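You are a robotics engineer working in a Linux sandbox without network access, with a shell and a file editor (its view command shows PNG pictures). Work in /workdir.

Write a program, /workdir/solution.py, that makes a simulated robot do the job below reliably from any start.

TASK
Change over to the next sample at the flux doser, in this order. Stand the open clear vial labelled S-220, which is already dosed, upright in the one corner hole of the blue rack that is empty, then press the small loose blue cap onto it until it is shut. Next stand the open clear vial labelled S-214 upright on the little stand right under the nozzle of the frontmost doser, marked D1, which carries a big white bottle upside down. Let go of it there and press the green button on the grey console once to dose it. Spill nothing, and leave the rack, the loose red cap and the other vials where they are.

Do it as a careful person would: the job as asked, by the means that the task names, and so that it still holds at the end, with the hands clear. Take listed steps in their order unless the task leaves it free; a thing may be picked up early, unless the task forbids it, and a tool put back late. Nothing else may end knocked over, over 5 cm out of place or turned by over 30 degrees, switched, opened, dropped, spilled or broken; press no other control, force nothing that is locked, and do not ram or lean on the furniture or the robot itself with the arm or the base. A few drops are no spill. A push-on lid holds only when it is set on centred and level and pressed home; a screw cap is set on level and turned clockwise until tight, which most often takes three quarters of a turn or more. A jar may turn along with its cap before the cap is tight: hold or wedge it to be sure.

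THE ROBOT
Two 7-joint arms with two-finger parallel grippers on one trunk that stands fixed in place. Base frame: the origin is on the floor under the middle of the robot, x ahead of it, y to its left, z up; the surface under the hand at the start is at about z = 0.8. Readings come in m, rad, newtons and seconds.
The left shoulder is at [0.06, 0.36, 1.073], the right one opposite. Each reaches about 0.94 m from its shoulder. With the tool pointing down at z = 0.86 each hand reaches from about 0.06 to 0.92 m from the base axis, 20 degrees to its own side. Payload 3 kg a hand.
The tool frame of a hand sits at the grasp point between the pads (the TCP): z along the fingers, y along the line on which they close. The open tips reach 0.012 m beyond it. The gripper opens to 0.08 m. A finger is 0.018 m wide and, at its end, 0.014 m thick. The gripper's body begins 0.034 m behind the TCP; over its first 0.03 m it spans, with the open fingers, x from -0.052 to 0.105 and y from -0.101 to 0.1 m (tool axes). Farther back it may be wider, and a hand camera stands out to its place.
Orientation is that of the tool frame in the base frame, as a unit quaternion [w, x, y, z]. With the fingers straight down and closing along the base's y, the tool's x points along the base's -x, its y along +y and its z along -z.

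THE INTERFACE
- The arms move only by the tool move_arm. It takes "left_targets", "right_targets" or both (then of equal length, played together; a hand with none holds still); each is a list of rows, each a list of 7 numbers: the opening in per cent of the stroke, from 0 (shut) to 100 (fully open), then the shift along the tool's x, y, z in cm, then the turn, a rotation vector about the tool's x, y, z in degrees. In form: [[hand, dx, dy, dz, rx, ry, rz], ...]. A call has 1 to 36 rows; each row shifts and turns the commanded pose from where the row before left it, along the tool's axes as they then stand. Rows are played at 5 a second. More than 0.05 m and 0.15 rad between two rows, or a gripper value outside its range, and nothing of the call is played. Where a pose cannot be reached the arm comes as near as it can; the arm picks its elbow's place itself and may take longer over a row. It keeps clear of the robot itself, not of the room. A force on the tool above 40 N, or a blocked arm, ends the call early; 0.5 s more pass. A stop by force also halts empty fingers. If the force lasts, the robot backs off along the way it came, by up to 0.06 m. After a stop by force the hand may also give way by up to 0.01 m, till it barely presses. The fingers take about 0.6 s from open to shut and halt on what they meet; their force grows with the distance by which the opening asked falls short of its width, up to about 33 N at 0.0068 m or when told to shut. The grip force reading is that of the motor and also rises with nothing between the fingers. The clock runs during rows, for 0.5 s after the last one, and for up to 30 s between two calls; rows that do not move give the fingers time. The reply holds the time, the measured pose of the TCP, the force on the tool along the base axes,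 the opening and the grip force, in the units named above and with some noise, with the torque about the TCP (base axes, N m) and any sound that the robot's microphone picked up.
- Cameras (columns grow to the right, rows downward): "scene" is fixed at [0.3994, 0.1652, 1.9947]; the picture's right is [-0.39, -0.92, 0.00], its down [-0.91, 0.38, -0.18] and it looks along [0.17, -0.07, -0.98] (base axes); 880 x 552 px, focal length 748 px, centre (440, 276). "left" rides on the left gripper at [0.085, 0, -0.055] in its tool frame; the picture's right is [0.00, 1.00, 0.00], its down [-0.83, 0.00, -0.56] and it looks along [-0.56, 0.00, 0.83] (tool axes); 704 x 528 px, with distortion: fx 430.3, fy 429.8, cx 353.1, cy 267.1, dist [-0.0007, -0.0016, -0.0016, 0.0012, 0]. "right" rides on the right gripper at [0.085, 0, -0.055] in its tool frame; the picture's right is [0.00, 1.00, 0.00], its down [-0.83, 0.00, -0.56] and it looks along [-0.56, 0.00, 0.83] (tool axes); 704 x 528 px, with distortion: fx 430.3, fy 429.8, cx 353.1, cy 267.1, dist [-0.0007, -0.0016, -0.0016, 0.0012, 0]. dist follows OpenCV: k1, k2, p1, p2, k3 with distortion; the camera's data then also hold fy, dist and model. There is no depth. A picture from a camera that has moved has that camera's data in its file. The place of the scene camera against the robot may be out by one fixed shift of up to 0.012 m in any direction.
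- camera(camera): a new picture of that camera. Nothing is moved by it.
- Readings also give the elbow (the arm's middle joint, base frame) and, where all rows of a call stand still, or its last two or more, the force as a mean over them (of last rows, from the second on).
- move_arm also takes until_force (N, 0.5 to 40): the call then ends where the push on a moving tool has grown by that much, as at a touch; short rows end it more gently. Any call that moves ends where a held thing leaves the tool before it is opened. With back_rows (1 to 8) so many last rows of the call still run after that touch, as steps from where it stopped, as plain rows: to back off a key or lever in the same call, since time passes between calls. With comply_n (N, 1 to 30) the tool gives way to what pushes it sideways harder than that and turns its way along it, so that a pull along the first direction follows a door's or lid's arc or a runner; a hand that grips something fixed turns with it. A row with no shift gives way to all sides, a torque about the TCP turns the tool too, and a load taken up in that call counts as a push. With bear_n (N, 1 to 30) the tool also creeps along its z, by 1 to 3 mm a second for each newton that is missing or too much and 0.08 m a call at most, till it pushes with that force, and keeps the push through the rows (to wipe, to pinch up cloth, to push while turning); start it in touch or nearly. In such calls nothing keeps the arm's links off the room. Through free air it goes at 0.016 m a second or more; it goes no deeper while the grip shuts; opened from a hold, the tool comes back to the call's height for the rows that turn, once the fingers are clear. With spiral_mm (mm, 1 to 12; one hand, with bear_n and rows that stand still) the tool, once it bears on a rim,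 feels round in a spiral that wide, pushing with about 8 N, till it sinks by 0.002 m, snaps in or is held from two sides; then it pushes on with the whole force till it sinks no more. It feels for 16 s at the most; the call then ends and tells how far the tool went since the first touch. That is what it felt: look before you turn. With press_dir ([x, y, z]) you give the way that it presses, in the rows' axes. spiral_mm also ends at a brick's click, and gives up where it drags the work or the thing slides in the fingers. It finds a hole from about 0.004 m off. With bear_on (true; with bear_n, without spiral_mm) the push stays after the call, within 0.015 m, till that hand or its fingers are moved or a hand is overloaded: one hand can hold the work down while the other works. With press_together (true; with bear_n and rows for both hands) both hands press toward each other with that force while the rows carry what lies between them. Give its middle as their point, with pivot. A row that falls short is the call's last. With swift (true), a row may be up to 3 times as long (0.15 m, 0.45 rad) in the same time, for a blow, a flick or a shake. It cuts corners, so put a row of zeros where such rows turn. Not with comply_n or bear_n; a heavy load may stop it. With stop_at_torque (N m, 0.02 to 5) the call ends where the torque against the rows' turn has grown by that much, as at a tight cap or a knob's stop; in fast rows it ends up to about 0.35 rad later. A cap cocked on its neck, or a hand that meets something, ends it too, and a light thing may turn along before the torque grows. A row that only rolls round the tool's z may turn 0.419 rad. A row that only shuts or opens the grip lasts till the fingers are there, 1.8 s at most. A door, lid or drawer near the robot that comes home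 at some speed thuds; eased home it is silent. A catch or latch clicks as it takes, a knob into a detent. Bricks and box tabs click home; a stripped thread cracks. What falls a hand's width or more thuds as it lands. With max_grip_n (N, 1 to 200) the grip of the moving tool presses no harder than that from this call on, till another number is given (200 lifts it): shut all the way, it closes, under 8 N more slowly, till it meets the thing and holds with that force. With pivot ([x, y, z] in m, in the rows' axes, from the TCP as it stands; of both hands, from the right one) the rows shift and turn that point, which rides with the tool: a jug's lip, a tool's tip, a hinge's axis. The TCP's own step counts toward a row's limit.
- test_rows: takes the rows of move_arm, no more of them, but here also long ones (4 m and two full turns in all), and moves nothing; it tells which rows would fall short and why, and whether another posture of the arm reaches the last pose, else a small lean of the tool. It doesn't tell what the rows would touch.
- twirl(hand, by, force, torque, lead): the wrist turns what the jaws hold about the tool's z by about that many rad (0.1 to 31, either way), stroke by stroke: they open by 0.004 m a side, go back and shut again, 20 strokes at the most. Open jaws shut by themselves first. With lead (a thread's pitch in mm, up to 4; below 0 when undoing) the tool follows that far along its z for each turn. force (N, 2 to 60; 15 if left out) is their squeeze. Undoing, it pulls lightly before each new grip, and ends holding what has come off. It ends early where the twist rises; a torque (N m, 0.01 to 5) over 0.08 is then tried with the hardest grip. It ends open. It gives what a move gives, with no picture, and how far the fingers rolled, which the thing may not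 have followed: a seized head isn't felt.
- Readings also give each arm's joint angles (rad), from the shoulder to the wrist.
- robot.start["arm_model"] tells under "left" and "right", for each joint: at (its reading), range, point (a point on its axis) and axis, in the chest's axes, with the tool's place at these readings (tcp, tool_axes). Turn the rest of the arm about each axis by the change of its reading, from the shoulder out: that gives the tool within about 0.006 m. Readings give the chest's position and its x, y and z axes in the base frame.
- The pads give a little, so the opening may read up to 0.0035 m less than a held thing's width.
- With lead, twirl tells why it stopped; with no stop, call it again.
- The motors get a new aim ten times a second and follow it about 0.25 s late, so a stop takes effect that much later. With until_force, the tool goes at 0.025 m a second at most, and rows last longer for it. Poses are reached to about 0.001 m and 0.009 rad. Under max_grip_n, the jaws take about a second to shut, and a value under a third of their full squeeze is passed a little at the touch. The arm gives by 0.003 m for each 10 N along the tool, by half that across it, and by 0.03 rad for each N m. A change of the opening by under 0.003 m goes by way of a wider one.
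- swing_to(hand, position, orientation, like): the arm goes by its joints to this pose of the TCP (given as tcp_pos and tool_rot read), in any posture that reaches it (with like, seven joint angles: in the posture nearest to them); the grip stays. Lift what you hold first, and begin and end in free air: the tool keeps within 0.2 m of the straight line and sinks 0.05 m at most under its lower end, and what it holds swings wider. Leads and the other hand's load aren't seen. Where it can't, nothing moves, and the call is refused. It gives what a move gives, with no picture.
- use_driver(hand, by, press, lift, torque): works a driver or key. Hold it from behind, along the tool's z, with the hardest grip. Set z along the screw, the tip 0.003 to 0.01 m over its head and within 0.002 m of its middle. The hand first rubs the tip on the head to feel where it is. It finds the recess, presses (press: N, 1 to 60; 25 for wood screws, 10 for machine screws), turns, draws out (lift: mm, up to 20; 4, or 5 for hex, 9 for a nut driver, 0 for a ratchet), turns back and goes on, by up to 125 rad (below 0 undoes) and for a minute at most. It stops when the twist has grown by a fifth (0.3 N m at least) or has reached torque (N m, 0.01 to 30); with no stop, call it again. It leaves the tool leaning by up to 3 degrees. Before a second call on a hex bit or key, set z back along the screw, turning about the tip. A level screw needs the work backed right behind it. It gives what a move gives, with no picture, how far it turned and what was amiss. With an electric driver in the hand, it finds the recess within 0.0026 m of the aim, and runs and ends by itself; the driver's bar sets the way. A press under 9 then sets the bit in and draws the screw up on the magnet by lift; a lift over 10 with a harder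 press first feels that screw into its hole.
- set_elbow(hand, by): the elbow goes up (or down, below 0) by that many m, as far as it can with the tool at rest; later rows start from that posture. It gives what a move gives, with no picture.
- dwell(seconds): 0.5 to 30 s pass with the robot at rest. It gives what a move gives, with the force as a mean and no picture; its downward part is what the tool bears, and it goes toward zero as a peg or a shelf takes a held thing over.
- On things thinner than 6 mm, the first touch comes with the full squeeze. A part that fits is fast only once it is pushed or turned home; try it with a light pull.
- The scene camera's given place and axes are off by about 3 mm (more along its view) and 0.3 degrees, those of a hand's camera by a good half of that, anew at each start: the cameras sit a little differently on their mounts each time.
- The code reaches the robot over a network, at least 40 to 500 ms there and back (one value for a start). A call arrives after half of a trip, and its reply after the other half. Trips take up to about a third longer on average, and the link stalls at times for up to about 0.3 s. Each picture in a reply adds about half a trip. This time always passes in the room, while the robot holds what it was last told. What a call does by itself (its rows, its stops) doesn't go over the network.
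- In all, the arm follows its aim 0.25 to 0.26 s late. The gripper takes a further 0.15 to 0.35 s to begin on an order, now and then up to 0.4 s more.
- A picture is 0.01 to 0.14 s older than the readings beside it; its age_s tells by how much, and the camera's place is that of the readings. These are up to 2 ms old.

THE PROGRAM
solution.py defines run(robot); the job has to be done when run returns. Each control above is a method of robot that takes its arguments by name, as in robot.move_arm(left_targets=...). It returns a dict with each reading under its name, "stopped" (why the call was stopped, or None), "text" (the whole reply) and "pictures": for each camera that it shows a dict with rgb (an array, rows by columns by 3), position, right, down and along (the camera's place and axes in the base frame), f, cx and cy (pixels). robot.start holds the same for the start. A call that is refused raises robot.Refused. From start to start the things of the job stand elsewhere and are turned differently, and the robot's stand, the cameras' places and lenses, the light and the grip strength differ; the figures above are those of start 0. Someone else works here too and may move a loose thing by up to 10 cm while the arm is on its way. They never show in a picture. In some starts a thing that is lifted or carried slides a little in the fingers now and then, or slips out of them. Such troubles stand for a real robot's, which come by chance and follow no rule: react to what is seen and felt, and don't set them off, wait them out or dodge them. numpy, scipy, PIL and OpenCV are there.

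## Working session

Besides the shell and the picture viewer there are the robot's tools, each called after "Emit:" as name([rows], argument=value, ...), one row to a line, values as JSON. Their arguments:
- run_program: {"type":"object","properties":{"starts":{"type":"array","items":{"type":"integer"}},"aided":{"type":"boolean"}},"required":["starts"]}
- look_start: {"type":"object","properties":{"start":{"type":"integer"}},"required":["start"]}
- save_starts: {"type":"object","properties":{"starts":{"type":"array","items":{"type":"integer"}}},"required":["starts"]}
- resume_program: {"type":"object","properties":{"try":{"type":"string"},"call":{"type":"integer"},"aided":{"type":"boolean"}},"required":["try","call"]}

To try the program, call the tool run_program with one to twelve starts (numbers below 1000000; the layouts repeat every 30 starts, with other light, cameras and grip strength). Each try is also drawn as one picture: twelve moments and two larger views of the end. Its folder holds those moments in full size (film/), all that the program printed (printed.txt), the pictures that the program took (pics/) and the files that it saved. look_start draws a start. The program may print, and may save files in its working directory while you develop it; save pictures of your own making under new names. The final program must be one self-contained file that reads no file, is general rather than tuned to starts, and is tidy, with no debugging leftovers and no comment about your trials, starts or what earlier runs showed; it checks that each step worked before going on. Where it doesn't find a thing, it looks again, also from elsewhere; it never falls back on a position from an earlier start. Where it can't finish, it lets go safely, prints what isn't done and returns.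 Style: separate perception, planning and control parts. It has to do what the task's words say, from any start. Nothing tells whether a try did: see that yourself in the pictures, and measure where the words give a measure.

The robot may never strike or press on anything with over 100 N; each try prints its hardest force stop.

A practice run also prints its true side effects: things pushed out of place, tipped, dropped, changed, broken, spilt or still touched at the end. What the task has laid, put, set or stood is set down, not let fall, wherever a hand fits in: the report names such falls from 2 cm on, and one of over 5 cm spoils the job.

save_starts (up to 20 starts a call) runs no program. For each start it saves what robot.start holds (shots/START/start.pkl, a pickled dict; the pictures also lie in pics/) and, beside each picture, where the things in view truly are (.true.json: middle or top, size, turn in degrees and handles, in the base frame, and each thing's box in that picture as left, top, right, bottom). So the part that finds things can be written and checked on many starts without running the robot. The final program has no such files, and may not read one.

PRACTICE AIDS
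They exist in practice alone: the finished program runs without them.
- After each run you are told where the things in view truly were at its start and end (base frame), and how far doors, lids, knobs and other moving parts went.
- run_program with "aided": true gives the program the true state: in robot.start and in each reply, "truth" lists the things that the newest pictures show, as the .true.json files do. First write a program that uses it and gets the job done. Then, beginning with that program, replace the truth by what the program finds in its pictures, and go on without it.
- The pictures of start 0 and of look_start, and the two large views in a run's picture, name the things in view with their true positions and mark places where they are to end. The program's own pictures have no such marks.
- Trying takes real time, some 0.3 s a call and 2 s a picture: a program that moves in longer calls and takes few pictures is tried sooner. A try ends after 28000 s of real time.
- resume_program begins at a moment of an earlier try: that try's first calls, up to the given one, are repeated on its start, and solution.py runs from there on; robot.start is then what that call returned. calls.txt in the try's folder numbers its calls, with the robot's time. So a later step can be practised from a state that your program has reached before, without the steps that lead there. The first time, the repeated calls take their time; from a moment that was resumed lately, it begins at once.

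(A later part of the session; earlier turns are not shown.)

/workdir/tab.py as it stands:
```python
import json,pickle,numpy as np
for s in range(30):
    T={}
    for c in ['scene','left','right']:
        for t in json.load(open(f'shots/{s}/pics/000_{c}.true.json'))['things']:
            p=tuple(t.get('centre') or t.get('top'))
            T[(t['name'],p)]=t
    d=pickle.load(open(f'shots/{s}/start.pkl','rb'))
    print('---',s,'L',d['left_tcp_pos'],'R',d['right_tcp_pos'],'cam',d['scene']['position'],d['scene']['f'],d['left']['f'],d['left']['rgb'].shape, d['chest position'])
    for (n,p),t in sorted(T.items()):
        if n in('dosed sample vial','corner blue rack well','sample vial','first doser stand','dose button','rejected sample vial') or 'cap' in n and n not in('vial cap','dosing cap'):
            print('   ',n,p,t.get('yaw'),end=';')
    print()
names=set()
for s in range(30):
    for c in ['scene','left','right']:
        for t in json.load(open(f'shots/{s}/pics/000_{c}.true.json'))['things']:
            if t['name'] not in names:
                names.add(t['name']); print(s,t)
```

View /workdir/pics/m0.png

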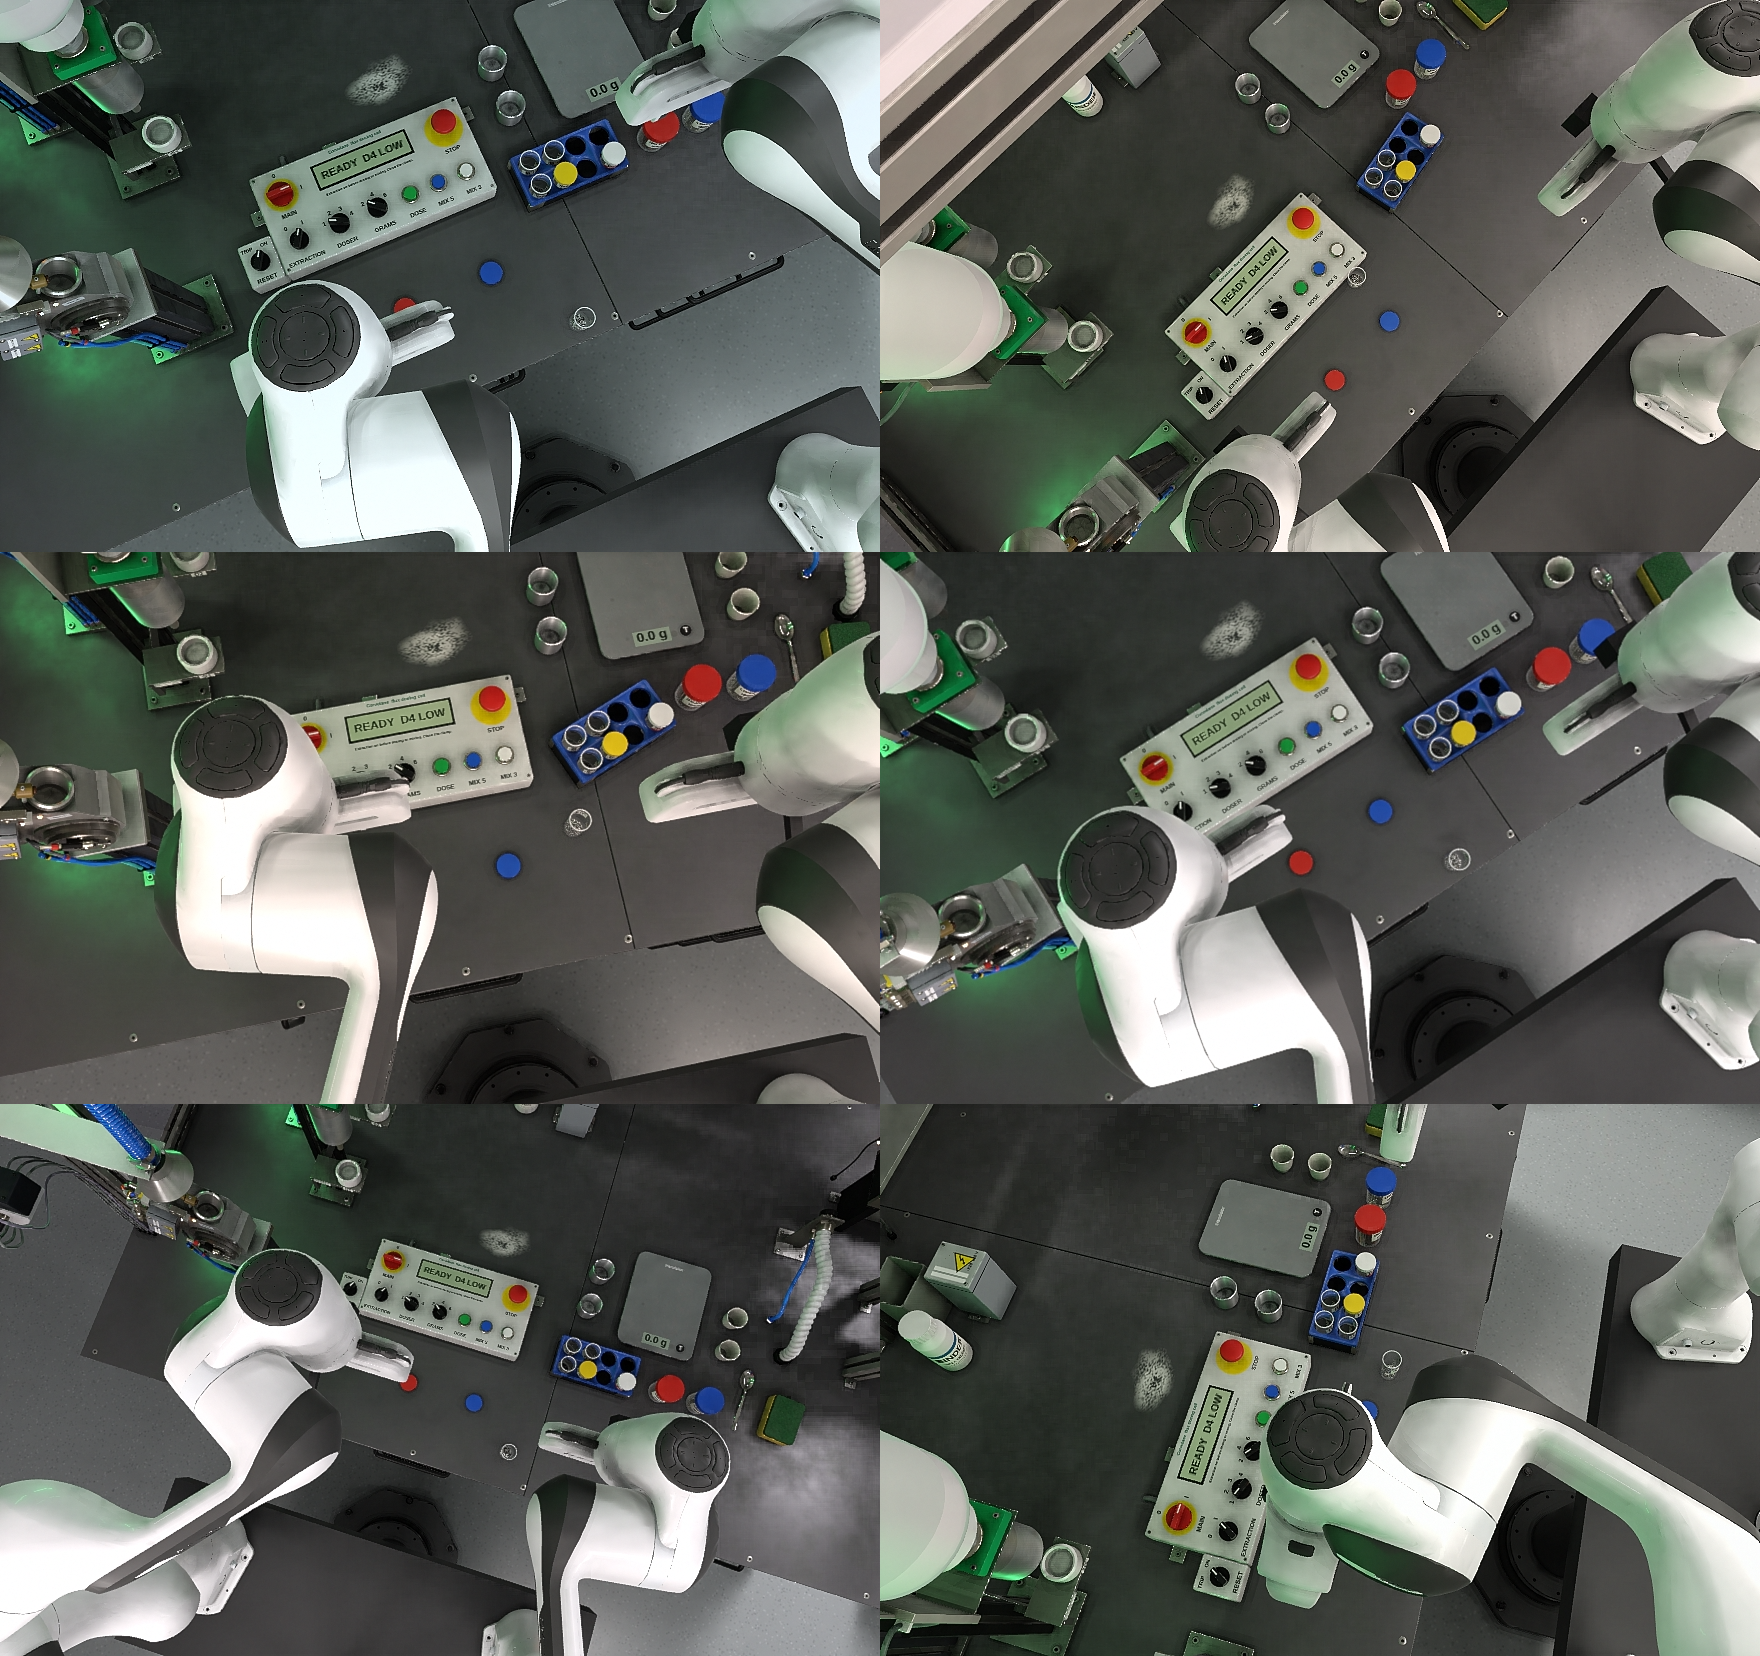

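```bash
cd /workdir; python3 -c "
import pickle
d=pickle.load(open('shots/0/start.pkl','rb')); print(d.keys(), d['pictures'].keys())"; sed -i "s/d\['scene'\]/d['pictures']['scene']/g; s/d\['left'\]/d['pictures']['left']/g" tab.py; python3 tab.py
```

```text
dict_keys(['stopped', 'text', 'time_s', 'left_tcp_pos', 'left_tool_rot', 'left_contact_force', 'left_ft_torque', 'left_grip_width', 'left_grasp_force', 'left_joint angles', 'left_elbow', 'right_tcp_pos', 'right_tool_rot', 'right_contact_force', 'right_ft_torque', 'right_grip_width', 'right_grasp_force', 'right_joint angles', 'right_elbow', 'chest position', 'chest axes', 'pictures', 'arm_model']) dict_keys(['scene', 'right', 'left'])
--- 0 L [0.4726, 0.2233, 1.2424] R [0.589, -0.208, 1.2727] cam [0.3994 0.1652 1.9947] 747.9 430.3 (528, 704, 3) [-0.0001, 0.0001, 1.0729]
    corner blue rack well (0.702, -0.248, 0.804) -90.0;    dose button (0.729, 0.072, 0.856) None;    dosed sample vial (0.442, -0.095, 0.831) -150.0;    first doser stand (0.906, 0.369, 0.995) -90.0;    rejected sample vial (0.66, -0.248, 0.835) -90.0;    sample vial (0.66, -0.164, 0.835) -90.0;    sample vial (0.66, -0.122, 0.835) -90.0;
--- 1 L [0.5239, 0.2248, 1.2312] R [0.4899, -0.3032, 1.2486] cam [0.555  0.1053 1.9814] 623.0 430.3 (528, 704, 3) [-0.0, 0.0001, 1.0732]
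    corner blue rack well (0.742, -0.345, 0.804) -81.0;    dose button (0.679, 0.022, 0.856) None;    dosed sample vial (0.619, -0.063, 0.831) -84.0;    first doser stand (0.856, 0.32, 0.995) -90.0;    sample vial (0.682, -0.227, 0.835) -81.0;
--- 2 L [0.5437, 0.2313, 1.2229] R [0.4914, -0.166, 1.2689] cam [0.3842 0.127  1.9537] 758.3 430.3 (528, 704, 3) [-0.0002, -0.0001, 1.073]
    corner blue rack well (0.731, -0.249, 0.804) -68.0;    dose button (0.679, 0.072, 0.856) None;    dosed sample vial (0.559, -0.111, 0.831) 89.0;    first doser stand (0.856, 0.37, 0.995) -90.0;    sample vial (0.645, -0.147, 0.835) -68.0;
--- 3 L [0.5735, 0.2014, 1.2783] R [0.5045, -0.2562, 1.2455] cam [0.4931 0.1116 2.0062] 758.3 430.3 (528, 704, 3) [0.0, -0.0001, 1.0729]
    corner blue rack well (0.64, -0.298, 0.804) -90.0;    dose button (0.729, 0.022, 0.856) None;    dosed sample vial (0.441, -0.102, 0.831) 36.0;    first doser stand (0.906, 0.319, 0.995) -90.0;    rejected sample vial (0.598, -0.298, 0.835) -90.0;    sample vial (0.598, -0.214, 0.835) -90.0;    sample vial (0.598, -0.172, 0.835) -90.0;
--- 4 L [0.4743, 0.102, 1.2728] R [0.4535, -0.2884, 1.1971] cam [ 0.3755 -0.071   1.988 ] 540.5 430.3 (528, 704, 3) [-0.0001, -0.0, 1.0729]
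    corner blue rack well (0.693, -0.39, 0.804) -90.0;    dose button (0.679, -0.028, 0.856) None;    dosed sample vial (0.438, -0.197, 0.831) -97.0;    first doser stand (0.856, 0.27, 0.995) -90.0;    rejected sample vial (0.651, -0.39, 0.835) -90.0;    sample vial (0.651, -0.306, 0.835) -90.0;    sample vial (0.651, -0.264, 0.835) -90.0;
--- 5 L [0.5874, 0.2435, 1.2088] R [0.6026, -0.2195, 1.274] cam [0.5531 0.3578 1.9288] 677.1 430.3 (528, 704, 3) [-0.0, 0.0002, 1.073]
    corner blue rack well (0.679, -0.248, 0.804) -90.0;    dose button (0.729, 0.072, 0.856) None;    dosed sample vial (0.55, -0.082, 0.831) -102.0;    first doser stand (0.906, 0.369, 0.995) -90.0;    sample vial (0.637, -0.122, 0.835) -90.0;
--- 6 L [0.5202, 0.1526, 1.2214] R [0.4778, -0.3117, 1.2593] cam [-0.054   0.03    2.2631] 758.3 430.3 (528, 704, 3) [0.0002, -0.0001, 1.0731]
    corner blue rack well (0.523, -0.372, 0.804) -119.0;    dose button (0.579, 0.072, 0.856) None;    dosed sample vial (0.401, -0.164, 0.831) -139.0;    first doser stand (0.756, 0.37, 0.995) -90.0;    sample vial (0.547, -0.242, 0.835) -119.0;
--- 7 L [0.4971, 0.2001, 1.2772] R [0.5123, -0.2748, 1.2653] cam [0.372  0.2104 1.924 ] 758.3 430.3 (528, 704, 3) [-0.0, 0.0002, 1.073]
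    corner blue rack well (0.693, -0.285, 0.804) 175.0;    dose button (0.679, 0.022, 0.856) None;    dosed sample vial (0.581, -0.197, 0.831) 118.0;    first doser stand (0.856, 0.319, 0.995) -90.0;    sample vial (0.823, -0.255, 0.835) 175.0;
--- 8 L [0.6147, 0.2801, 1.2664] R [0.5124, -0.1939, 1.1956] cam [0.4715 0.2617 1.9957] 758.3 430.3 (528, 704, 3) [-0.0002, 0.0, 1.073]
    corner blue rack well (0.561, -0.248, 0.804) -90.0;    dose button (0.679, 0.072, 0.856) None;    dosed sample vial (0.381, -0.054, 0.831) -136.0;    first doser stand (0.856, 0.37, 0.995) -90.0;    rejected sample vial (0.519, -0.248, 0.835) -90.0;    sample vial (0.519, -0.164, 0.835) -90.0;    sample vial (0.519, -0.122, 0.835) -90.0;
--- 9 L [0.5692, 0.2627, 1.1914] R [0.5282, -0.1806, 1.2511] cam [0.3114 0.2798 1.9486] 758.3 430.3 (528, 704, 3) [-0.0002, 0.0, 1.0733]
    corner blue rack well (0.608, -0.248, 0.804) -90.0;    dose button (0.729, 0.072, 0.856) None;    dosed sample vial (0.456, -0.14, 0.831) 125.0;    first doser stand (0.906, 0.369, 0.995) -90.0;    sample vial (0.566, -0.122, 0.835) -90.0;
--- 10 L [0.5137, 0.0796, 1.2814] R [0.5386, -0.2848, 1.1757] cam [0.3447 0.0498 1.9537] 709.7 430.3 (528, 704, 3) [-0.0, 0.0, 1.0731]
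    corner blue rack well (0.674, -0.218, 0.804) 77.0;    dose button (0.579, -0.028, 0.856) None;    dosed sample vial (0.575, -0.2, 0.831) -90.0;    first doser stand (0.756, 0.27, 0.995) -90.0;    sample vial (0.688, -0.35, 0.835) 77.0;    sample vial (0.697, -0.309, 0.835) 77.0;
--- 11 L [0.5637, 0.2266, 1.2699] R [0.6554, -0.2135, 1.193] cam [0.3061 0.0491 1.9671] 640.0 430.3 (528, 704, 3) [0.0001, 0.0, 1.0731]
    corner blue rack well (0.655, -0.248, 0.804) -90.0;    dose button (0.729, 0.072, 0.856) None;    dosed sample vial (0.469, -0.038, 0.831) -174.0;    first doser stand (0.906, 0.369, 0.995) -90.0;    rejected sample vial (0.613, -0.248, 0.835) -90.0;    sample vial (0.613, -0.164, 0.835) -90.0;    sample vial (0.613, -0.122, 0.835) -90.0;
--- 12 L [0.5184, 0.1659, 1.2636] R [0.5573, -0.3813, 1.25] cam [-0.0529  0.2521  2.2652] 758.3 430.3 (528, 704, 3) [0.0001, 0.0001, 1.073]
    corner blue rack well (0.45, -0.298, 0.804) -90.0;    dose button (0.529, 0.022, 0.856) None;    dosed sample vial (0.283, -0.113, 0.831) -180.0;    first doser stand (0.706, 0.32, 0.995) -90.0;    sample vial (0.408, -0.172, 0.835) -90.0;
--- 13 L [0.5454, 0.1569, 1.2729] R [0.5205, -0.3609, 1.2757] cam [ 0.4277 -0.0652  1.9852] 515.9 430.3 (528, 704, 3) [-0.0001, 0.0, 1.0728]
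    corner blue rack well (0.695, -0.196, 0.804) 50.0;    dose button (0.679, 0.022, 0.856) None;    dosed sample vial (0.484, -0.173, 0.831) -107.0;    first doser stand (0.856, 0.32, 0.995) -90.0;    sample vial (0.645, -0.32, 0.835) 50.0;
--- 14 L [0.4617, 0.149, 1.2833] R [0.5241, -0.2144, 1.2714] cam [0.2258 0.2011 2.3185] 758.3 430.3 (528, 704, 3) [-0.0, 0.0001, 1.0729]
    corner blue rack well (0.498, -0.298, 0.804) -90.0;    dose button (0.629, 0.022, 0.856) None;    dosed sample vial (0.365, -0.077, 0.831) 80.0;    first doser stand (0.806, 0.319, 0.995) -90.0;    sample vial (0.456, -0.214, 0.835) -90.0;    sample vial (0.456, -0.172, 0.835) -90.0;
--- 15 L [0.4755, 0.196, 1.1971] R [0.5632, -0.2621, 1.2648] cam [0.2862 0.2414 2.2684] 758.3 430.3 (528, 704, 3) [-0.0002, 0.0001, 1.0732]
    corner blue rack well (0.805, -0.292, 0.804) -83.0;    dose button (0.679, 0.022, 0.856) None;    dosed sample vial (0.619, -0.115, 0.831) 109.0;    first doser stand (0.856, 0.32, 0.995) -90.0;    sample vial (0.749, -0.172, 0.835) -83.0;
--- 16 L [0.626, 0.1953, 1.1941] R [0.4723, -0.2884, 1.185] cam [0.1184 0.0858 1.9149] 758.3 430.3 (528, 704, 3) [0.0001, -0.0, 1.0729]
    corner blue rack well (0.534, -0.348, 0.804) -90.0;    dose button (0.579, -0.028, 0.856) None;    dosed sample vial (0.364, -0.139, 0.831) -178.0;    first doser stand (0.756, 0.27, 0.995) -90.0;    rejected sample vial (0.492, -0.348, 0.835) -90.0;    sample vial (0.492, -0.264, 0.835) -90.0;    sample vial (0.492, -0.222, 0.835) -90.0;
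--- 17 L [0.6539, 0.196, 1.2299] R [0.4491, -0.2608, 1.221] cam [ 0.675  -0.084   2.0042] 644.9 430.3 (528, 704, 3) [0.0001, -0.0, 1.073]
    corner blue rack well (0.654, -0.298, 0.804) -90.0;    dose button (0.729, 0.022, 0.856) None;    dosed sample vial (0.432, -0.101, 0.831) 2.0;    first doser stand (0.906, 0.32, 0.995) -90.0;    sample vial (0.612, -0.172, 0.835) -90.0;
--- 18 L [0.5454, 0.1965, 1.2274] R [0.5076, -0.3176, 1.233] cam [0.0956 0.2217 2.2613] 758.3 430.3 (528, 704, 3) [-0.0001, 0.0, 1.0732]
    corner blue rack well (0.543, -0.269, 0.804) -90.0;    dose button (0.529, 0.022, 0.856) None;    dosed sample vial (0.401, -0.164, 0.831) -19.0;    first doser stand (0.706, 0.32, 0.995) -90.0;    sample vial (0.501, -0.143, 0.835) -90.0;
--- 19 L [0.4824, 0.0509, 1.285] R [0.448, -0.2946, 1.2104] cam [ 0.4908 -0.1074  1.9682] 501.9 430.3 (528, 704, 3) [-0.0, 0.0001, 1.073]
    corner blue rack well (0.7, -0.328, 0.804) -42.0;    dose button (0.579, -0.028, 0.856) None;    dosed sample vial (0.505, -0.241, 0.831) -92.0;    first doser stand (0.756, 0.27, 0.995) -90.0;    sample vial (0.578, -0.274, 0.835) -42.0;    sample vial (0.609, -0.302, 0.835) -42.0;
--- 20 L [0.599, 0.2239, 1.2105] R [0.4674, -0.2989, 1.2318] cam [0.0767 0.2447 2.2548] 758.3 430.3 (528, 704, 3) [0.0001, 0.0, 1.0729]
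    corner blue rack well (0.561, -0.298, 0.804) -90.0;    dose button (0.679, 0.022, 0.856) None;    dosed sample vial (0.413, -0.175, 0.831) 160.0;    first doser stand (0.856, 0.32, 0.995) -90.0;    sample vial (0.519, -0.172, 0.835) -90.0;
--- 21 L [0.5801, 0.1847, 1.1782] R [0.5304, -0.3728, 1.19] cam [ 0.3662 -0.0487  1.9611] 547.5 430.3 (528, 704, 3) [0.0002, 0.0002, 1.073]
    corner blue rack well (0.66, -0.348, 0.804) -90.0;    dose button (0.579, -0.028, 0.856) None;    dosed sample vial (0.51, -0.171, 0.831) -110.0;    first doser stand (0.756, 0.27, 0.995) -90.0;    sample vial (0.618, -0.222, 0.835) -90.0;
--- 22 L [0.5407, 0.1328, 1.2036] R [0.4722, -0.2976, 1.2477] cam [ 0.5317 -0.098   1.9868] 562.2 430.3 (528, 704, 3) [0.0001, 0.0001, 1.073]
    corner blue rack well (0.687, -0.348, 0.804) -90.0;    dose button (0.779, -0.028, 0.856) None;    dosed sample vial (0.539, -0.091, 0.831) 70.0;    first doser stand (0.956, 0.27, 0.995) -90.0;    sample vial (0.645, -0.222, 0.835) -90.0;
--- 23 L [0.482, 0.1926, 1.1887] R [0.5566, -0.1822, 1.2493] cam [0.4581 0.1592 1.9927] 758.3 430.3 (528, 704, 3) [-0.0, 0.0, 1.0729]
    corner blue rack well (0.693, -0.215, 0.804) -90.0;    dose button (0.679, 0.072, 0.856) None;    dosed sample vial (0.41, -0.103, 0.831) -133.0;    first doser stand (0.856, 0.37, 0.995) -90.0;    rejected sample vial (0.651, -0.215, 0.835) -90.0;    sample vial (0.651, -0.089, 0.835) -90.0;
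--- 24 L [0.5338, 0.1778, 1.2543] R [0.4663, -0.2854, 1.2682] cam [0.346  0.0681 1.9839] 624.9 430.3 (528, 704, 3) [-0.0001, 0.0001, 1.0731]
    corner blue rack well (0.62, -0.298, 0.804) -90.0;    dose button (0.679, 0.022, 0.856) None;    dosed sample vial (0.422, -0.137, 0.831) 44.0;    first doser stand (0.856, 0.319, 0.995) -90.0;    rejected sample vial (0.578, -0.298, 0.835) -90.0;    sample vial (0.578, -0.172, 0.835) -90.0;
--- 25 L [0.6141, 0.2787, 1.2191] R [0.5068, -0.2506, 1.2668] cam [0.3951 0.1573 2.2895] 758.3 430.3 (528, 704, 3) [-0.0001, -0.0, 1.0731]
    corner blue rack well (0.829, -0.248, 0.804) -90.0;    dose button (0.779, 0.072, 0.856) None;    dosed sample vial (0.633, -0.136, 0.831) 174.0;    first doser stand (0.956, 0.369, 0.995) -90.0;    sample vial (0.787, -0.122, 0.835) -90.0;
--- 26 L [0.612, 0.1178, 1.1954] R [0.4811, -0.3343, 1.2222] cam [0.4133 0.0855 1.9893] 573.0 430.3 (528, 704, 3) [0.0001, -0.0, 1.073]
    corner blue rack well (0.518, -0.348, 0.804) -90.0;    dose button (0.579, -0.028, 0.856) None;    dosed sample vial (0.315, -0.167, 0.831) -178.0;    first doser stand (0.756, 0.27, 0.995) -90.0;    sample vial (0.476, -0.222, 0.835) -90.0;
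--- 27 L [0.5241, 0.1312, 1.1995] R [0.4791, -0.3344, 1.1798] cam [ 0.3623 -0.0256  1.9371] 706.7 430.3 (528, 704, 3) [0.0, 0.0, 1.0731]
    corner blue rack well (0.824, -0.348, 0.804) -90.0;    dose button (0.679, -0.028, 0.856) None;    dosed sample vial (0.569, -0.119, 0.831) -7.0;    first doser stand (0.856, 0.269, 0.995) -90.0;    sample vial (0.782, -0.222, 0.835) -90.0;
--- 28 L [0.59, 0.2057, 1.2361] R [0.6024, -0.3397, 1.2319] cam [ 0.2502 -0.1443  1.9407] 564.1 430.3 (528, 704, 3) [0.0001, -0.0001, 1.073]
    corner blue rack well (0.664, -0.298, 0.804) -90.0;    dose button (0.729, 0.022, 0.856) None;    dosed sample vial (0.472, -0.185, 0.831) 94.0;    first doser stand (0.906, 0.32, 0.995) -90.0;    rejected sample vial (0.622, -0.298, 0.835) -90.0;    sample vial (0.622, -0.214, 0.835) -90.0;    sample vial (0.622, -0.172, 0.835) -90.0;
--- 29 L [0.4729, 0.1089, 1.2818] R [0.5136, -0.2627, 1.2053] cam [0.3786 0.1583 1.9656] 758.3 430.3 (528, 704, 3) [-0.0001, 0.0001, 1.073]
    corner blue rack well (0.722, -0.348, 0.804) -90.0;    dose button (0.779, -0.028, 0.856) None;    dosed sample vial (0.479, -0.203, 0.831) 13.0;    first doser stand (0.956, 0.269, 0.995) -90.0;    rejected sample vial (0.68, -0.348, 0.835) -90.0;    sample vial (0.68, -0.264, 0.835) -90.0;    sample vial (0.68, -0.222, 0.835) -90.0;
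0 {'name': 'dosed sample vial', 'centre': [0.442, -0.095, 0.831], 'size': [0.032, 0.031, 0.062], 'yaw': -150.0, 'tilt': 0, 'foot_top_z': [0.8, 0.862], 'box': [569, 307, 596, 332]}
0 {'name': 'corner blue rack well', 'top': [0.702, -0.248, 0.804], 'size': [0.035, 0.035], 'yaw': -90.0}
0 {'name': 'sample vial', 'centre': [0.66, -0.122, 0.835], 'size': [0.032, 0.031, 0.062], 'yaw': -90.0, 'tilt': 0, 'foot_top_z': [0.804, 0.866], 'box': [529, 174, 552, 198]}
0 {'name': 'first doser stand', 'top': [0.906, 0.369, 0.995], 'size': [0.035, 0.035], 'yaw': -90.0}
0 {'name': 'dose button', 'centre': [0.729, 0.072, 0.856], 'handles': [[0.729, 0.072, 0.861]], 'moves': 'slides', 'axis': [0.0, 0.0, -1.0], 'now': -0.0, 'shut_open': [0.0, 0.004], 'box': [404, 187, 417, 200]}
0 {'name': 'front mixer clamp', 'centre': [0.671, 0.484, 1.268], 'handles': [[0.671, 0.496, 1.276]], 'moves': 'turns', 'axis': [0.0, 0.44, -0.9], 'pivot': [0.671, 0.493, 1.236], 'now': 0.0, 'shut_open': [0.0, 155.0], 'box': [29, 273, 50, 294]}
0 {'name': 'front mixer cup', 'centre': [0.682, 0.483, 1.206], 'moves': 'turns', 'axis': [0.0, -0.44, 0.9], 'pivot': [0.682, 0.473, 1.226], 'now': 0.0, 'shut_open': [0.0, 360.0], 'box': [35, 256, 82, 298]}
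0 {'name': 'vial cap', 'centre': [0.66, -0.248, 0.865], 'size': [0.037, 0.036, 0.008], 'yaw': -90.0, 'tilt': 0, 'foot_top_z': [0.861, 0.869], 'box': [602, 142, 626, 165]}
0 {'name': 'jar lid', 'centre': [0.674, -0.34, 0.859], 'size': [0.056, 0.056, 0.013], 'yaw': -90.0, 'tilt': 0, 'foot_top_z': [0.852, 0.865], 'box': [642, 111, 679, 144]}
0 {'name': 'rejected sample vial', 'centre': [0.66, -0.248, 0.835], 'size': [0.032, 0.031, 0.062], 'yaw': -90.0, 'tilt': 0, 'foot_top_z': [0.804, 0.866], 'box': [600, 155, 617, 168]}
1 {'name': 'dosing cap', 'centre': [0.856, 0.32, 1.286], 'size': [0.073, 0.073, 0.101], 'yaw': -90.0, 'tilt': 180, 'foot_top_z': [1.236, 1.337], 'box': [104, 294, 132, 354]}
1 {'name': 'extraction switch', 'centre': [0.679, 0.21, 0.86], 'handles': [[0.679, 0.21, 0.867]], 'moves': 'turns', 'axis': [0.0, 0.0, -1.0], 'pivot': [0.679, 0.21, 0.85], 'now': 60.0, 'shut_open': [0.0, 60.0], 'box': [339, 355, 357, 373]}
1 {'name': 'reset switch', 'centre': [0.671, 0.278, 0.86], 'handles': [[0.671, 0.278, 0.867]], 'moves': 'turns', 'axis': [0.0, 0.0, -1.0], 'pivot': [0.671, 0.278, 0.85], 'now': 60.0, 'shut_open': [0.0, 60.0], 'box': [316, 387, 333, 404]}
1 {'name': 'flux bottle', 'centre': [0.856, 0.32, 1.431], 'size': [0.119, 0.119, 0.236], 'yaw': -90.0, 'tilt': 180, 'foot_top_z': [1.313, 1.549], 'box': [0, 241, 123, 380]}
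1 {'name': 'doser dial', 'centre': [0.679, 0.142, 0.86], 'handles': [[0.679, 0.142, 0.867]], 'moves': 'turns', 'axis': [0.0, 0.0, -1.0], 'pivot': [0.679, 0.142, 0.85], 'now': 0.0, 'shut_open': [0.0, 135.0], 'box': [365, 327, 384, 345]}
1 {'name': 'grams dial', 'centre': [0.679, 0.078, 0.86], 'handles': [[0.679, 0.078, 0.867]], 'moves': 'turns', 'axis': [0.0, 0.0, -1.0], 'pivot': [0.679, 0.078, 0.85], 'now': 0.0, 'shut_open': [0.0, 100.0], 'box': [390, 301, 408, 319]}
1 {'name': 'main switch', 'centre': [0.76, 0.21, 0.859], 'handles': [[0.76, 0.21, 0.867]], 'moves': 'turns', 'axis': [0.0, 0.0, -1.0], 'pivot': [0.76, 0.21, 0.85], 'now': 90.0, 'shut_open': [0.0, 90.0], 'box': [305, 321, 327, 344]}
2 {'name': 'front mixer button', 'centre': [0.679, 0.024, 0.856], 'handles': [[0.679, 0.024, 0.861]], 'moves': 'slides', 'axis': [0.0, 0.0, -1.0], 'now': -0.0, 'shut_open': [0.0, 0.004], 'box': [466, 201, 480, 216]}
3 {'name': 'blank vial', 'centre': [0.64, -0.214, 0.835], 'size': [0.032, 0.031, 0.062], 'yaw': -90.0, 'tilt': 0, 'foot_top_z': [0.804, 0.866], 'box': [554, 148, 579, 173]}
3 {'name': 'small vial rack', 'centre': [0.619, -0.235, 0.821], 'size': [0.174, 0.086, 0.043], 'yaw': -90.0, 'tilt': 0, 'foot_top_z': [0.8, 0.843], 'box': [520, 116, 644, 223]}
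4 {'name': 'rear mixer button', 'centre': [0.679, -0.124, 0.856], 'handles': [[0.679, -0.124, 0.861]], 'moves': 'slides', 'axis': [0.0, 0.0, -1.0], 'now': -0.0, 'shut_open': [0.0, 0.004], 'box': [503, 224, 513, 234]}
8 {'name': 'iron ore jar', 'centre': [0.533, -0.34, 0.831], 'size': [0.05, 0.048, 0.062], 'yaw': -90.0, 'tilt': 0, 'foot_top_z': [0.8, 0.862]}
10 {'name': 'emergency stop button', 'centre': [0.66, -0.12, 0.874], 'handles': [[0.66, -0.12, 0.881]], 'moves': 'slides', 'axis': [0.0, 0.0, -1.0], 'now': 0.0, 'shut_open': [0.0, 0.008], 'box': [530, 144, 556, 170]}
```

```bash
cd /workdir; cat > crop.py <<'E'
import json,pickle,numpy as np,cv2
tiles=[]
for s in range(30):
    d=pickle.load(open(f'shots/{s}/start.pkl','rb'))
    p=d['pictures']['scene']
    T=json.load(open(f'shots/{s}/pics/000_scene.true.json'))['things']
    b=[t for t in T if t['name']=='dose button']
    if not b:
        b=[t for c in('left','right') for t in json.load(open(f'shots/{s}/pics/000_{c}.true.json'))['things'] if t['name']=='dose button']
    b=b[0]['centre']
    xs=b[0]+0.25-np.arange(300)*0.002; ys=b[1]+0.2-np.arange(350)*0.002
    X,Y=np.meshgrid(xs,ys,indexing='ij')
    P=np.stack([X,Y,np.full_like(X,0.83)],-1)-p['position']
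    z=P@p['along']
    u=p['cx']+p['f']*(P@p['right'])/z; v=p['cy']+p['f']*(P@p['down'])/z
    im=cv2.remap(p['rgb'],u.astype('f'),v.astype('f'),cv2.INTER_CUBIC)
    cv2.putText(im,str(s),(5,20),0,0.7,(255,255,0),2)
    tiles.append(im)
W=np.vstack([np.hstack(tiles[i:i+5]) for i in range(0,30,5)])
cv2.imwrite('pics/all.png',W[...,::-1])
E
python3 crop.py
```

```text
(no output)
```

View /workdir/pics/all.png

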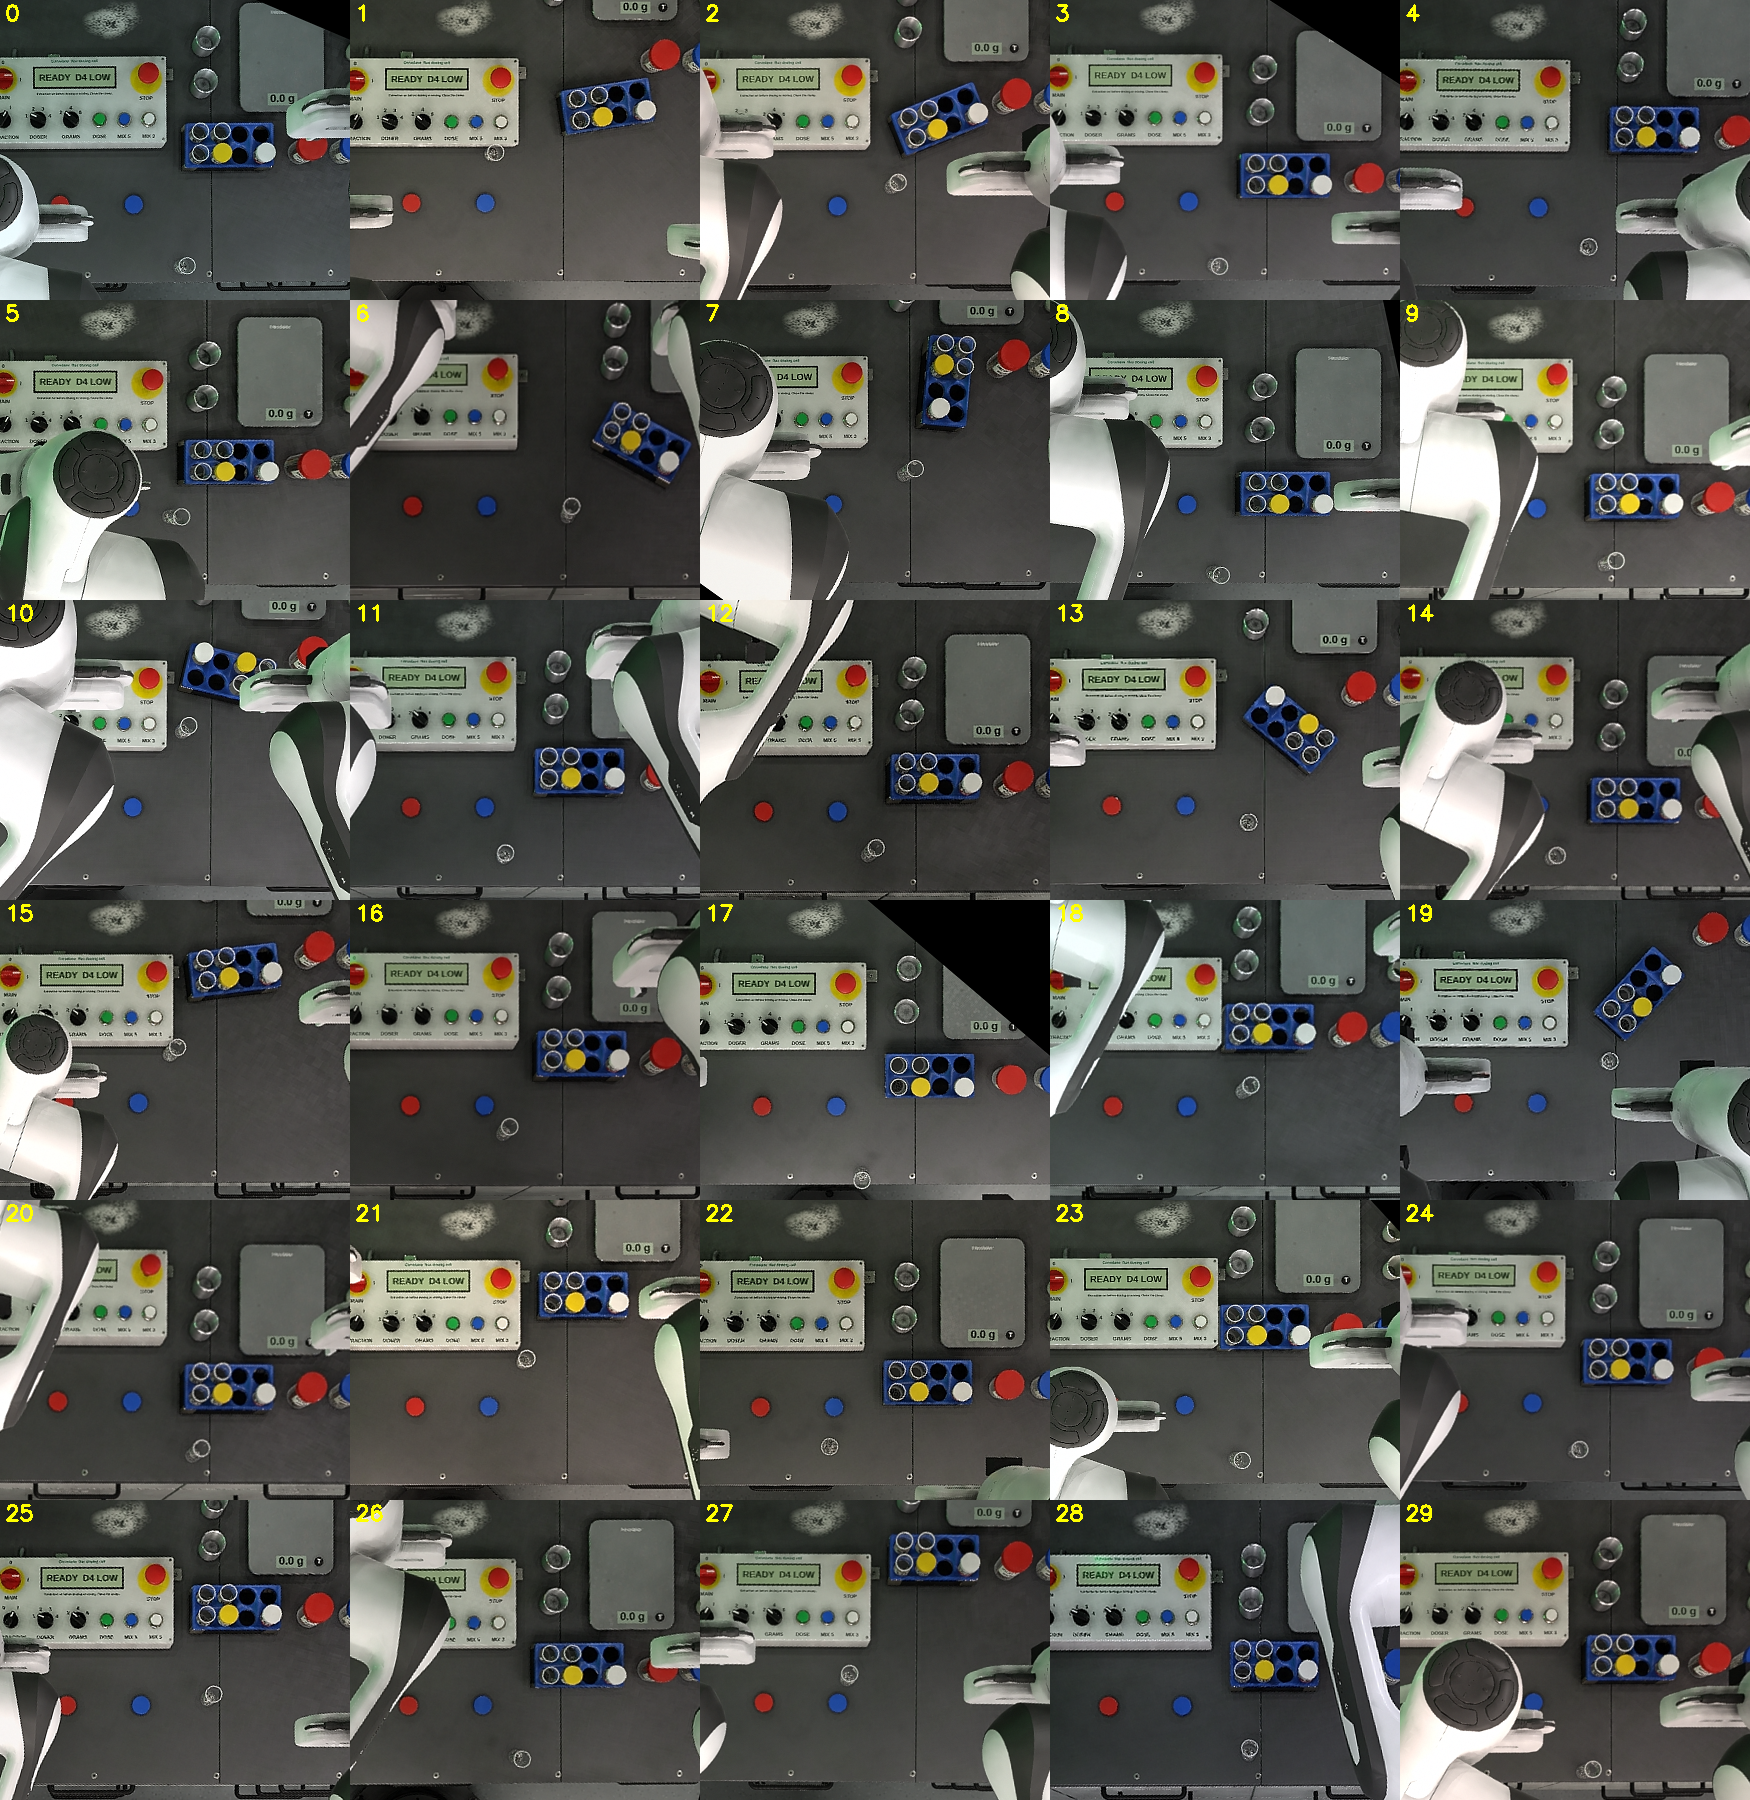

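```bash
cd /workdir; mkdir -p dev; cat > dev/base.py <<'E'
import numpy as np, cv2, pickle
from scipy.spatial.transform import Rotation as Rot
def unit(v):
    v=np.asarray(v,float); return v/np.linalg.norm(v)
def q2R(q): return Rot.from_quat([q[1],q[2],q[3],q[0]]).as_matrix()
def R2q(R):
    q=Rot.from_matrix(R).as_quat(); return [q[3],q[0],q[1],q[2]]
CAMP=np.array([0.085,0,-0.055]); CAMR=np.array([[0,1,0],[-0.8276,0,-0.5612],[-0.5612,0,0.8276]]).T
def cam_pose(eye,target,upright):
    a=unit(np.subtract(target,eye)); 
    if np.ndim(upright)==0:
        r=unit(np.cross(a,[0,0,1.]))*(1 if upright else -1)
    else:
        r=np.asarray(upright,float); r=unit(r-a*(r@a))
    C=np.stack([r,np.cross(a,r),a],1); R=C@CAMR.T
    R=Rot.from_matrix(R).as_matrix()
    return np.asarray(eye)-R@CAMP,R
class B:
    def __init__(s,robot): s.r=robot; s.last=robot.start; s.n=0; s.pics=[]
    def pose(s,h): return np.array(s.last[h+'_tcp_pos']),q2R(s.last[h+'_tool_rot'])
    def rows(s,h,way,g,step=0.04,turn=0.13):
        p,R=s.pose(h); rows=[]
        for p1,R1 in way:
            w=Rot.from_matrix(R.T@R1).as_rotvec(); n=max(1,int(np.ceil(max(np.linalg.norm(p1-p)/step,np.linalg.norm(w)/turn))))
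            d=(np.asarray(p1)-p)/n
            for i in range(n):
                rows.append([g,*(100*R.T@d),*np.degrees(w/n)]); R=R@Rot.from_rotvec(w/n).as_matrix()
            p=np.asarray(p1)
        return [[float(x) for x in r] for r in rows]
    def go(s,h,way,g=100,step=0.04,turn=0.13,**k):
        rows=s.rows(h,way,g,step,turn)
        for i in range(0,len(rows),36):
            s.last=s.r.move_arm(**{h+'_targets':rows[i:i+36]},**k)
            if s.last['stopped']: print('STOP',s.last['stopped']); break
        p,R=s.pose(h)
        print(h,'at',p,'err',np.round(1000*(p-way[-1][0]),1),round(np.degrees(Rot.from_matrix(R.T@way[-1][1]).magnitude()),2),'q',s.last[h+'_joint angles'],'F',s.last[h+'_contact_force'],'w',s.last[h+'_grip_width'],'t',s.last['time_s'])
    def snap(s,c):
        r=s.r.camera(camera=c); s.pics.append(r['pictures'][c]); return r
    def save(s): pickle.dump(s.pics,open('views.pkl','wb'))
def down(yaw):
    return Rot.from_euler('z',yaw).as_matrix()@np.diag([-1.,1,-1])
E
cat dev/base.py > solution.py; cat >> solution.py <<'E'
def run(robot):
    b=B(robot); S=np.array([0.906,0.369,0.995])
    b.go('right',[(np.array([0.45,-0.35,1.2]),down(0))])
    print(b.last['text']); print(b.last['pictures'].keys())
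    for eye,t in [((0.55,0.22,1.12),S+[0,0,0.03]),((0.60,0.15,1.06),S+[0,0,0.06]),((0.72,0.12,1.05),S+[0,0,0.06]),((0.74,0.22,1.04),S+[0,0,0.05]),((0.55,0.1,1.05),(0.72,0.48,1.15)),((0.5,0.1,1.1),(0.9,0.2,1.3))]:
        p,R=cam_pose(np.array(eye),t,False)
        print(robot.test_rows(left_targets=b.rows('left',[(p,R)],100))['text'])
        b.go('left',[(p,R)]); r=b.snap('left')
    print(r['text'],r.keys())
    b.save()
E
```

```text
(no output)
```

Emit:
run_program(starts=[0])

```text
start 0: the program ran to its end; ended at 20 s after 19 calls; force stops 0; side effects: none; picture: runs/004_start0/film.png
truly, at the start (base frame, m): dosed sample vial middle [0.442, -0.095, 0.831], turned -150.0 degrees; corner blue rack well top [0.702, -0.248, 0.804], turned -90.0 degrees; sample vial middle [0.66, -0.122, 0.835], turned -90.0 degrees; first doser stand top [0.906, 0.369, 0.995], turned -90.0 degrees; dose button middle [0.729, 0.072, 0.856], slid to -0.0 (shut 0.0, open 0.004); front mixer clamp middle [0.671, 0.484, 1.268], turned to 0.0 degrees (shut 0.0, open 155.0); front mixer cup middle [0.682, 0.483, 1.206], turned to 0.0 degrees (shut 0.0, open 360.0); vial cap middle [0.66, -0.248, 0.865], turned -90.0 degrees; vial cap middle [0.66, -0.164, 0.865], turned -90.0 degrees; jar lid middle [0.674, -0.34, 0.859], turned -90.0 degrees; rejected sample vial middle [0.66, -0.248, 0.835], turned -90.0 degrees; sample vial middle [0.66, -0.164, 0.835], turned -90.0 degrees
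truly, at the end (base frame, m): dosed sample vial middle [0.442, -0.095, 0.831], turned -150.0 degrees; corner blue rack well top [0.702, -0.248, 0.804], turned -90.0 degrees; sample vial middle [0.66, -0.122, 0.835], turned -90.0 degrees; first doser stand top [0.906, 0.369, 0.995], turned -90.0 degrees; dose button middle [0.729, 0.072, 0.856], slid to -0.0 (shut 0.0, open 0.004); grams dial middle [0.729, 0.128, 0.86], turned to 0.0 degrees (shut 0.0, open 100.0); doser dial middle [0.729, 0.192, 0.86], turned to 0.0 degrees (shut 0.0, open 135.0); front mixer button middle [0.729, 0.024, 0.856], slid to -0.0 (shut 0.0, open 0.004); extraction switch middle [0.729, 0.26, 0.86], turned to 60.0 degrees (shut 0.0, open 60.0); front mixer cup middle [0.682, 0.483, 1.206], turned to 0.0 degrees (shut 0.0, open 360.0); rear mixer button middle [0.729, -0.024, 0.856], slid to -0.0 (shut 0.0, open 0.004); vial cap middle [0.57, 0.0, 0.804], turned -90.0 degrees; front mixer clamp middle [0.671, 0.484, 1.268], turned to 0.0 degrees (shut 0.0, open 155.0); jar lid middle [0.674, -0.34, 0.859], turned -90.0 degrees; vial cap middle [0.66, -0.248, 0.865], turned -90.0 degrees; reset switch middle [0.721, 0.328, 0.86], turned to 60.0 degrees (shut 0.0, open 60.0)
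truly, parts that move: dose button slides from 0 (shut) to 4 (open) mm: -0 at the start, -0 to -0 on the way, -0 at the end; front mixer clamp turns from 0 (shut) to 155 (open) degrees: 0 at the start, 0 to 0 on the way, 0 at the end; front mixer cup turns from 0 (shut) to 360 (open) degrees: 0 at the start, 0 to 0 on the way, 0 at the end; extraction switch turns from 0 (shut) to 60 (open) degrees: 60 at the start, 60 to 60 on the way, 60 at the end; reset switch turns from 0 (shut) to 60 (open) degrees: 60 at the start, 60 to 60 on the way, 60 at the end; doser dial turns from 0 (shut) to 135 (open) degrees: 0 at the start, 0 to 0 on the way, 0 at the end; grams dial turns from 0 (shut) to 100 (open) degrees: 0 at the start, 0 to 0 on the way, 0 at the end; main switch turns from 0 (shut) to 90 (open) degrees: 90 at the start, 90 to 90 on the way, 90 at the end
right at [ 0.4495 -0.3496  1.199 ] err [-0.5  0.4 -1. ] 0.16 q [0.094, -0.539, -0.054, 2.272, -0.026, 1.407, 0.052] F [0.3, -0.3, 0.3] w 0.0802 t 1.9
time_s: 1.9
left_tcp_pos: [0.4727, 0.2235, 1.2423]
left_tool_rot: [0.0, 0.0, 1.0, 0.0]
left_contact_force: [0.4, -0.1, 0.9]
left_ft_torque: [0.02, 0.05, 0.02]
left_grip_width: 0.08
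left_grasp_force: 0.1
left_joint angles: [0.157, -0.391, 0.131, 2.033, 0.051, 1.496, 0.274]
left_elbow: [0.015, 0.3595, 1.3953]
right_tcp_pos: [0.4495, -0.3496, 1.199]
right_tool_rot: [0.001, 0.0, 1.0, 0.001]
right_contact_force: [0.3, -0.3, 0.3]
right_ft_torque: [-0.06, 0.01, 0.0]
right_grip_width: 0.0802
right_grasp_force: 0.1
right_joint angles: [0.094, -0.539, -0.054, 2.272, -0.026, 1.407, 0.052]
right_elbow: [-0.0323, -0.3727, 1.3865]
right joints allow a turn about the tool's z of: [3.142, -4.712]
chest position: [0.0, 0.0002, 1.0729]
chest axes: [[1.0, -0.0001, -0.0001], [0.0001, 1.0, -0.0001], [0.0001, 0.0001, 1.0]]
dict_keys([])
every row is in reach
left at [0.6429 0.2566 1.1366] err [ 0.7 -2.   0.5] 0.23 q [-0.155, -0.141, 0.36, 2.25, -0.75, 0.522, 1.182] F [-0.7, 0.4, -0.3] w 0.08 t 4.7
every row is in reach
left at [0.6767 0.205  1.0979] err [ 0.5  0.4 -0.3] 0.08 q [-0.108, 0.099, 0.508, 2.07, -1.288, 0.857, 1.861] F [-1.1, -0.8, 0.3] w 0.08 t 7.1
every row is in reach
left at [0.7733 0.1944 1.093 ] err [-2.1  0.2  2. ] 0.49 q [0.059, 0.52, 0.468, 1.522, -1.293, 1.292, 1.895] F [-0.2, -1.1, 0.6] w 0.08 t 9.4
every row is in reach
left at [0.8089 0.2802 1.0812] err [ 0.2 -1.5 -0.4] 0.83 q [-0.106, 0.463, 0.401, 1.648, -1.414, 0.922, 1.796] F [-0.1, -0.6, 1.0] w 0.08 t 11.7
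every row is in reach
left at [0.5846 0.1745 1.1089] err [ 1.3  0.2 -1.3] 0.27 q [1.752, 0.377, -1.194, 2.009, -0.871, 1.34, 2.072] F [0.1, 0.5, 0.6] w 0.08 t 16.1
every row is in reach
left at [0.5652 0.1165 1.1771] err [0.5 0.3 0.9] 0.29 q [2.215, 1.08, -1.974, 2.428, -1.101, -0.031, 2.053] F [0.1, 0.7, -0.8] w 0.08 t 19.5
taken dict_keys(['stopped', 'text', 'taken', 'pictures'])
```

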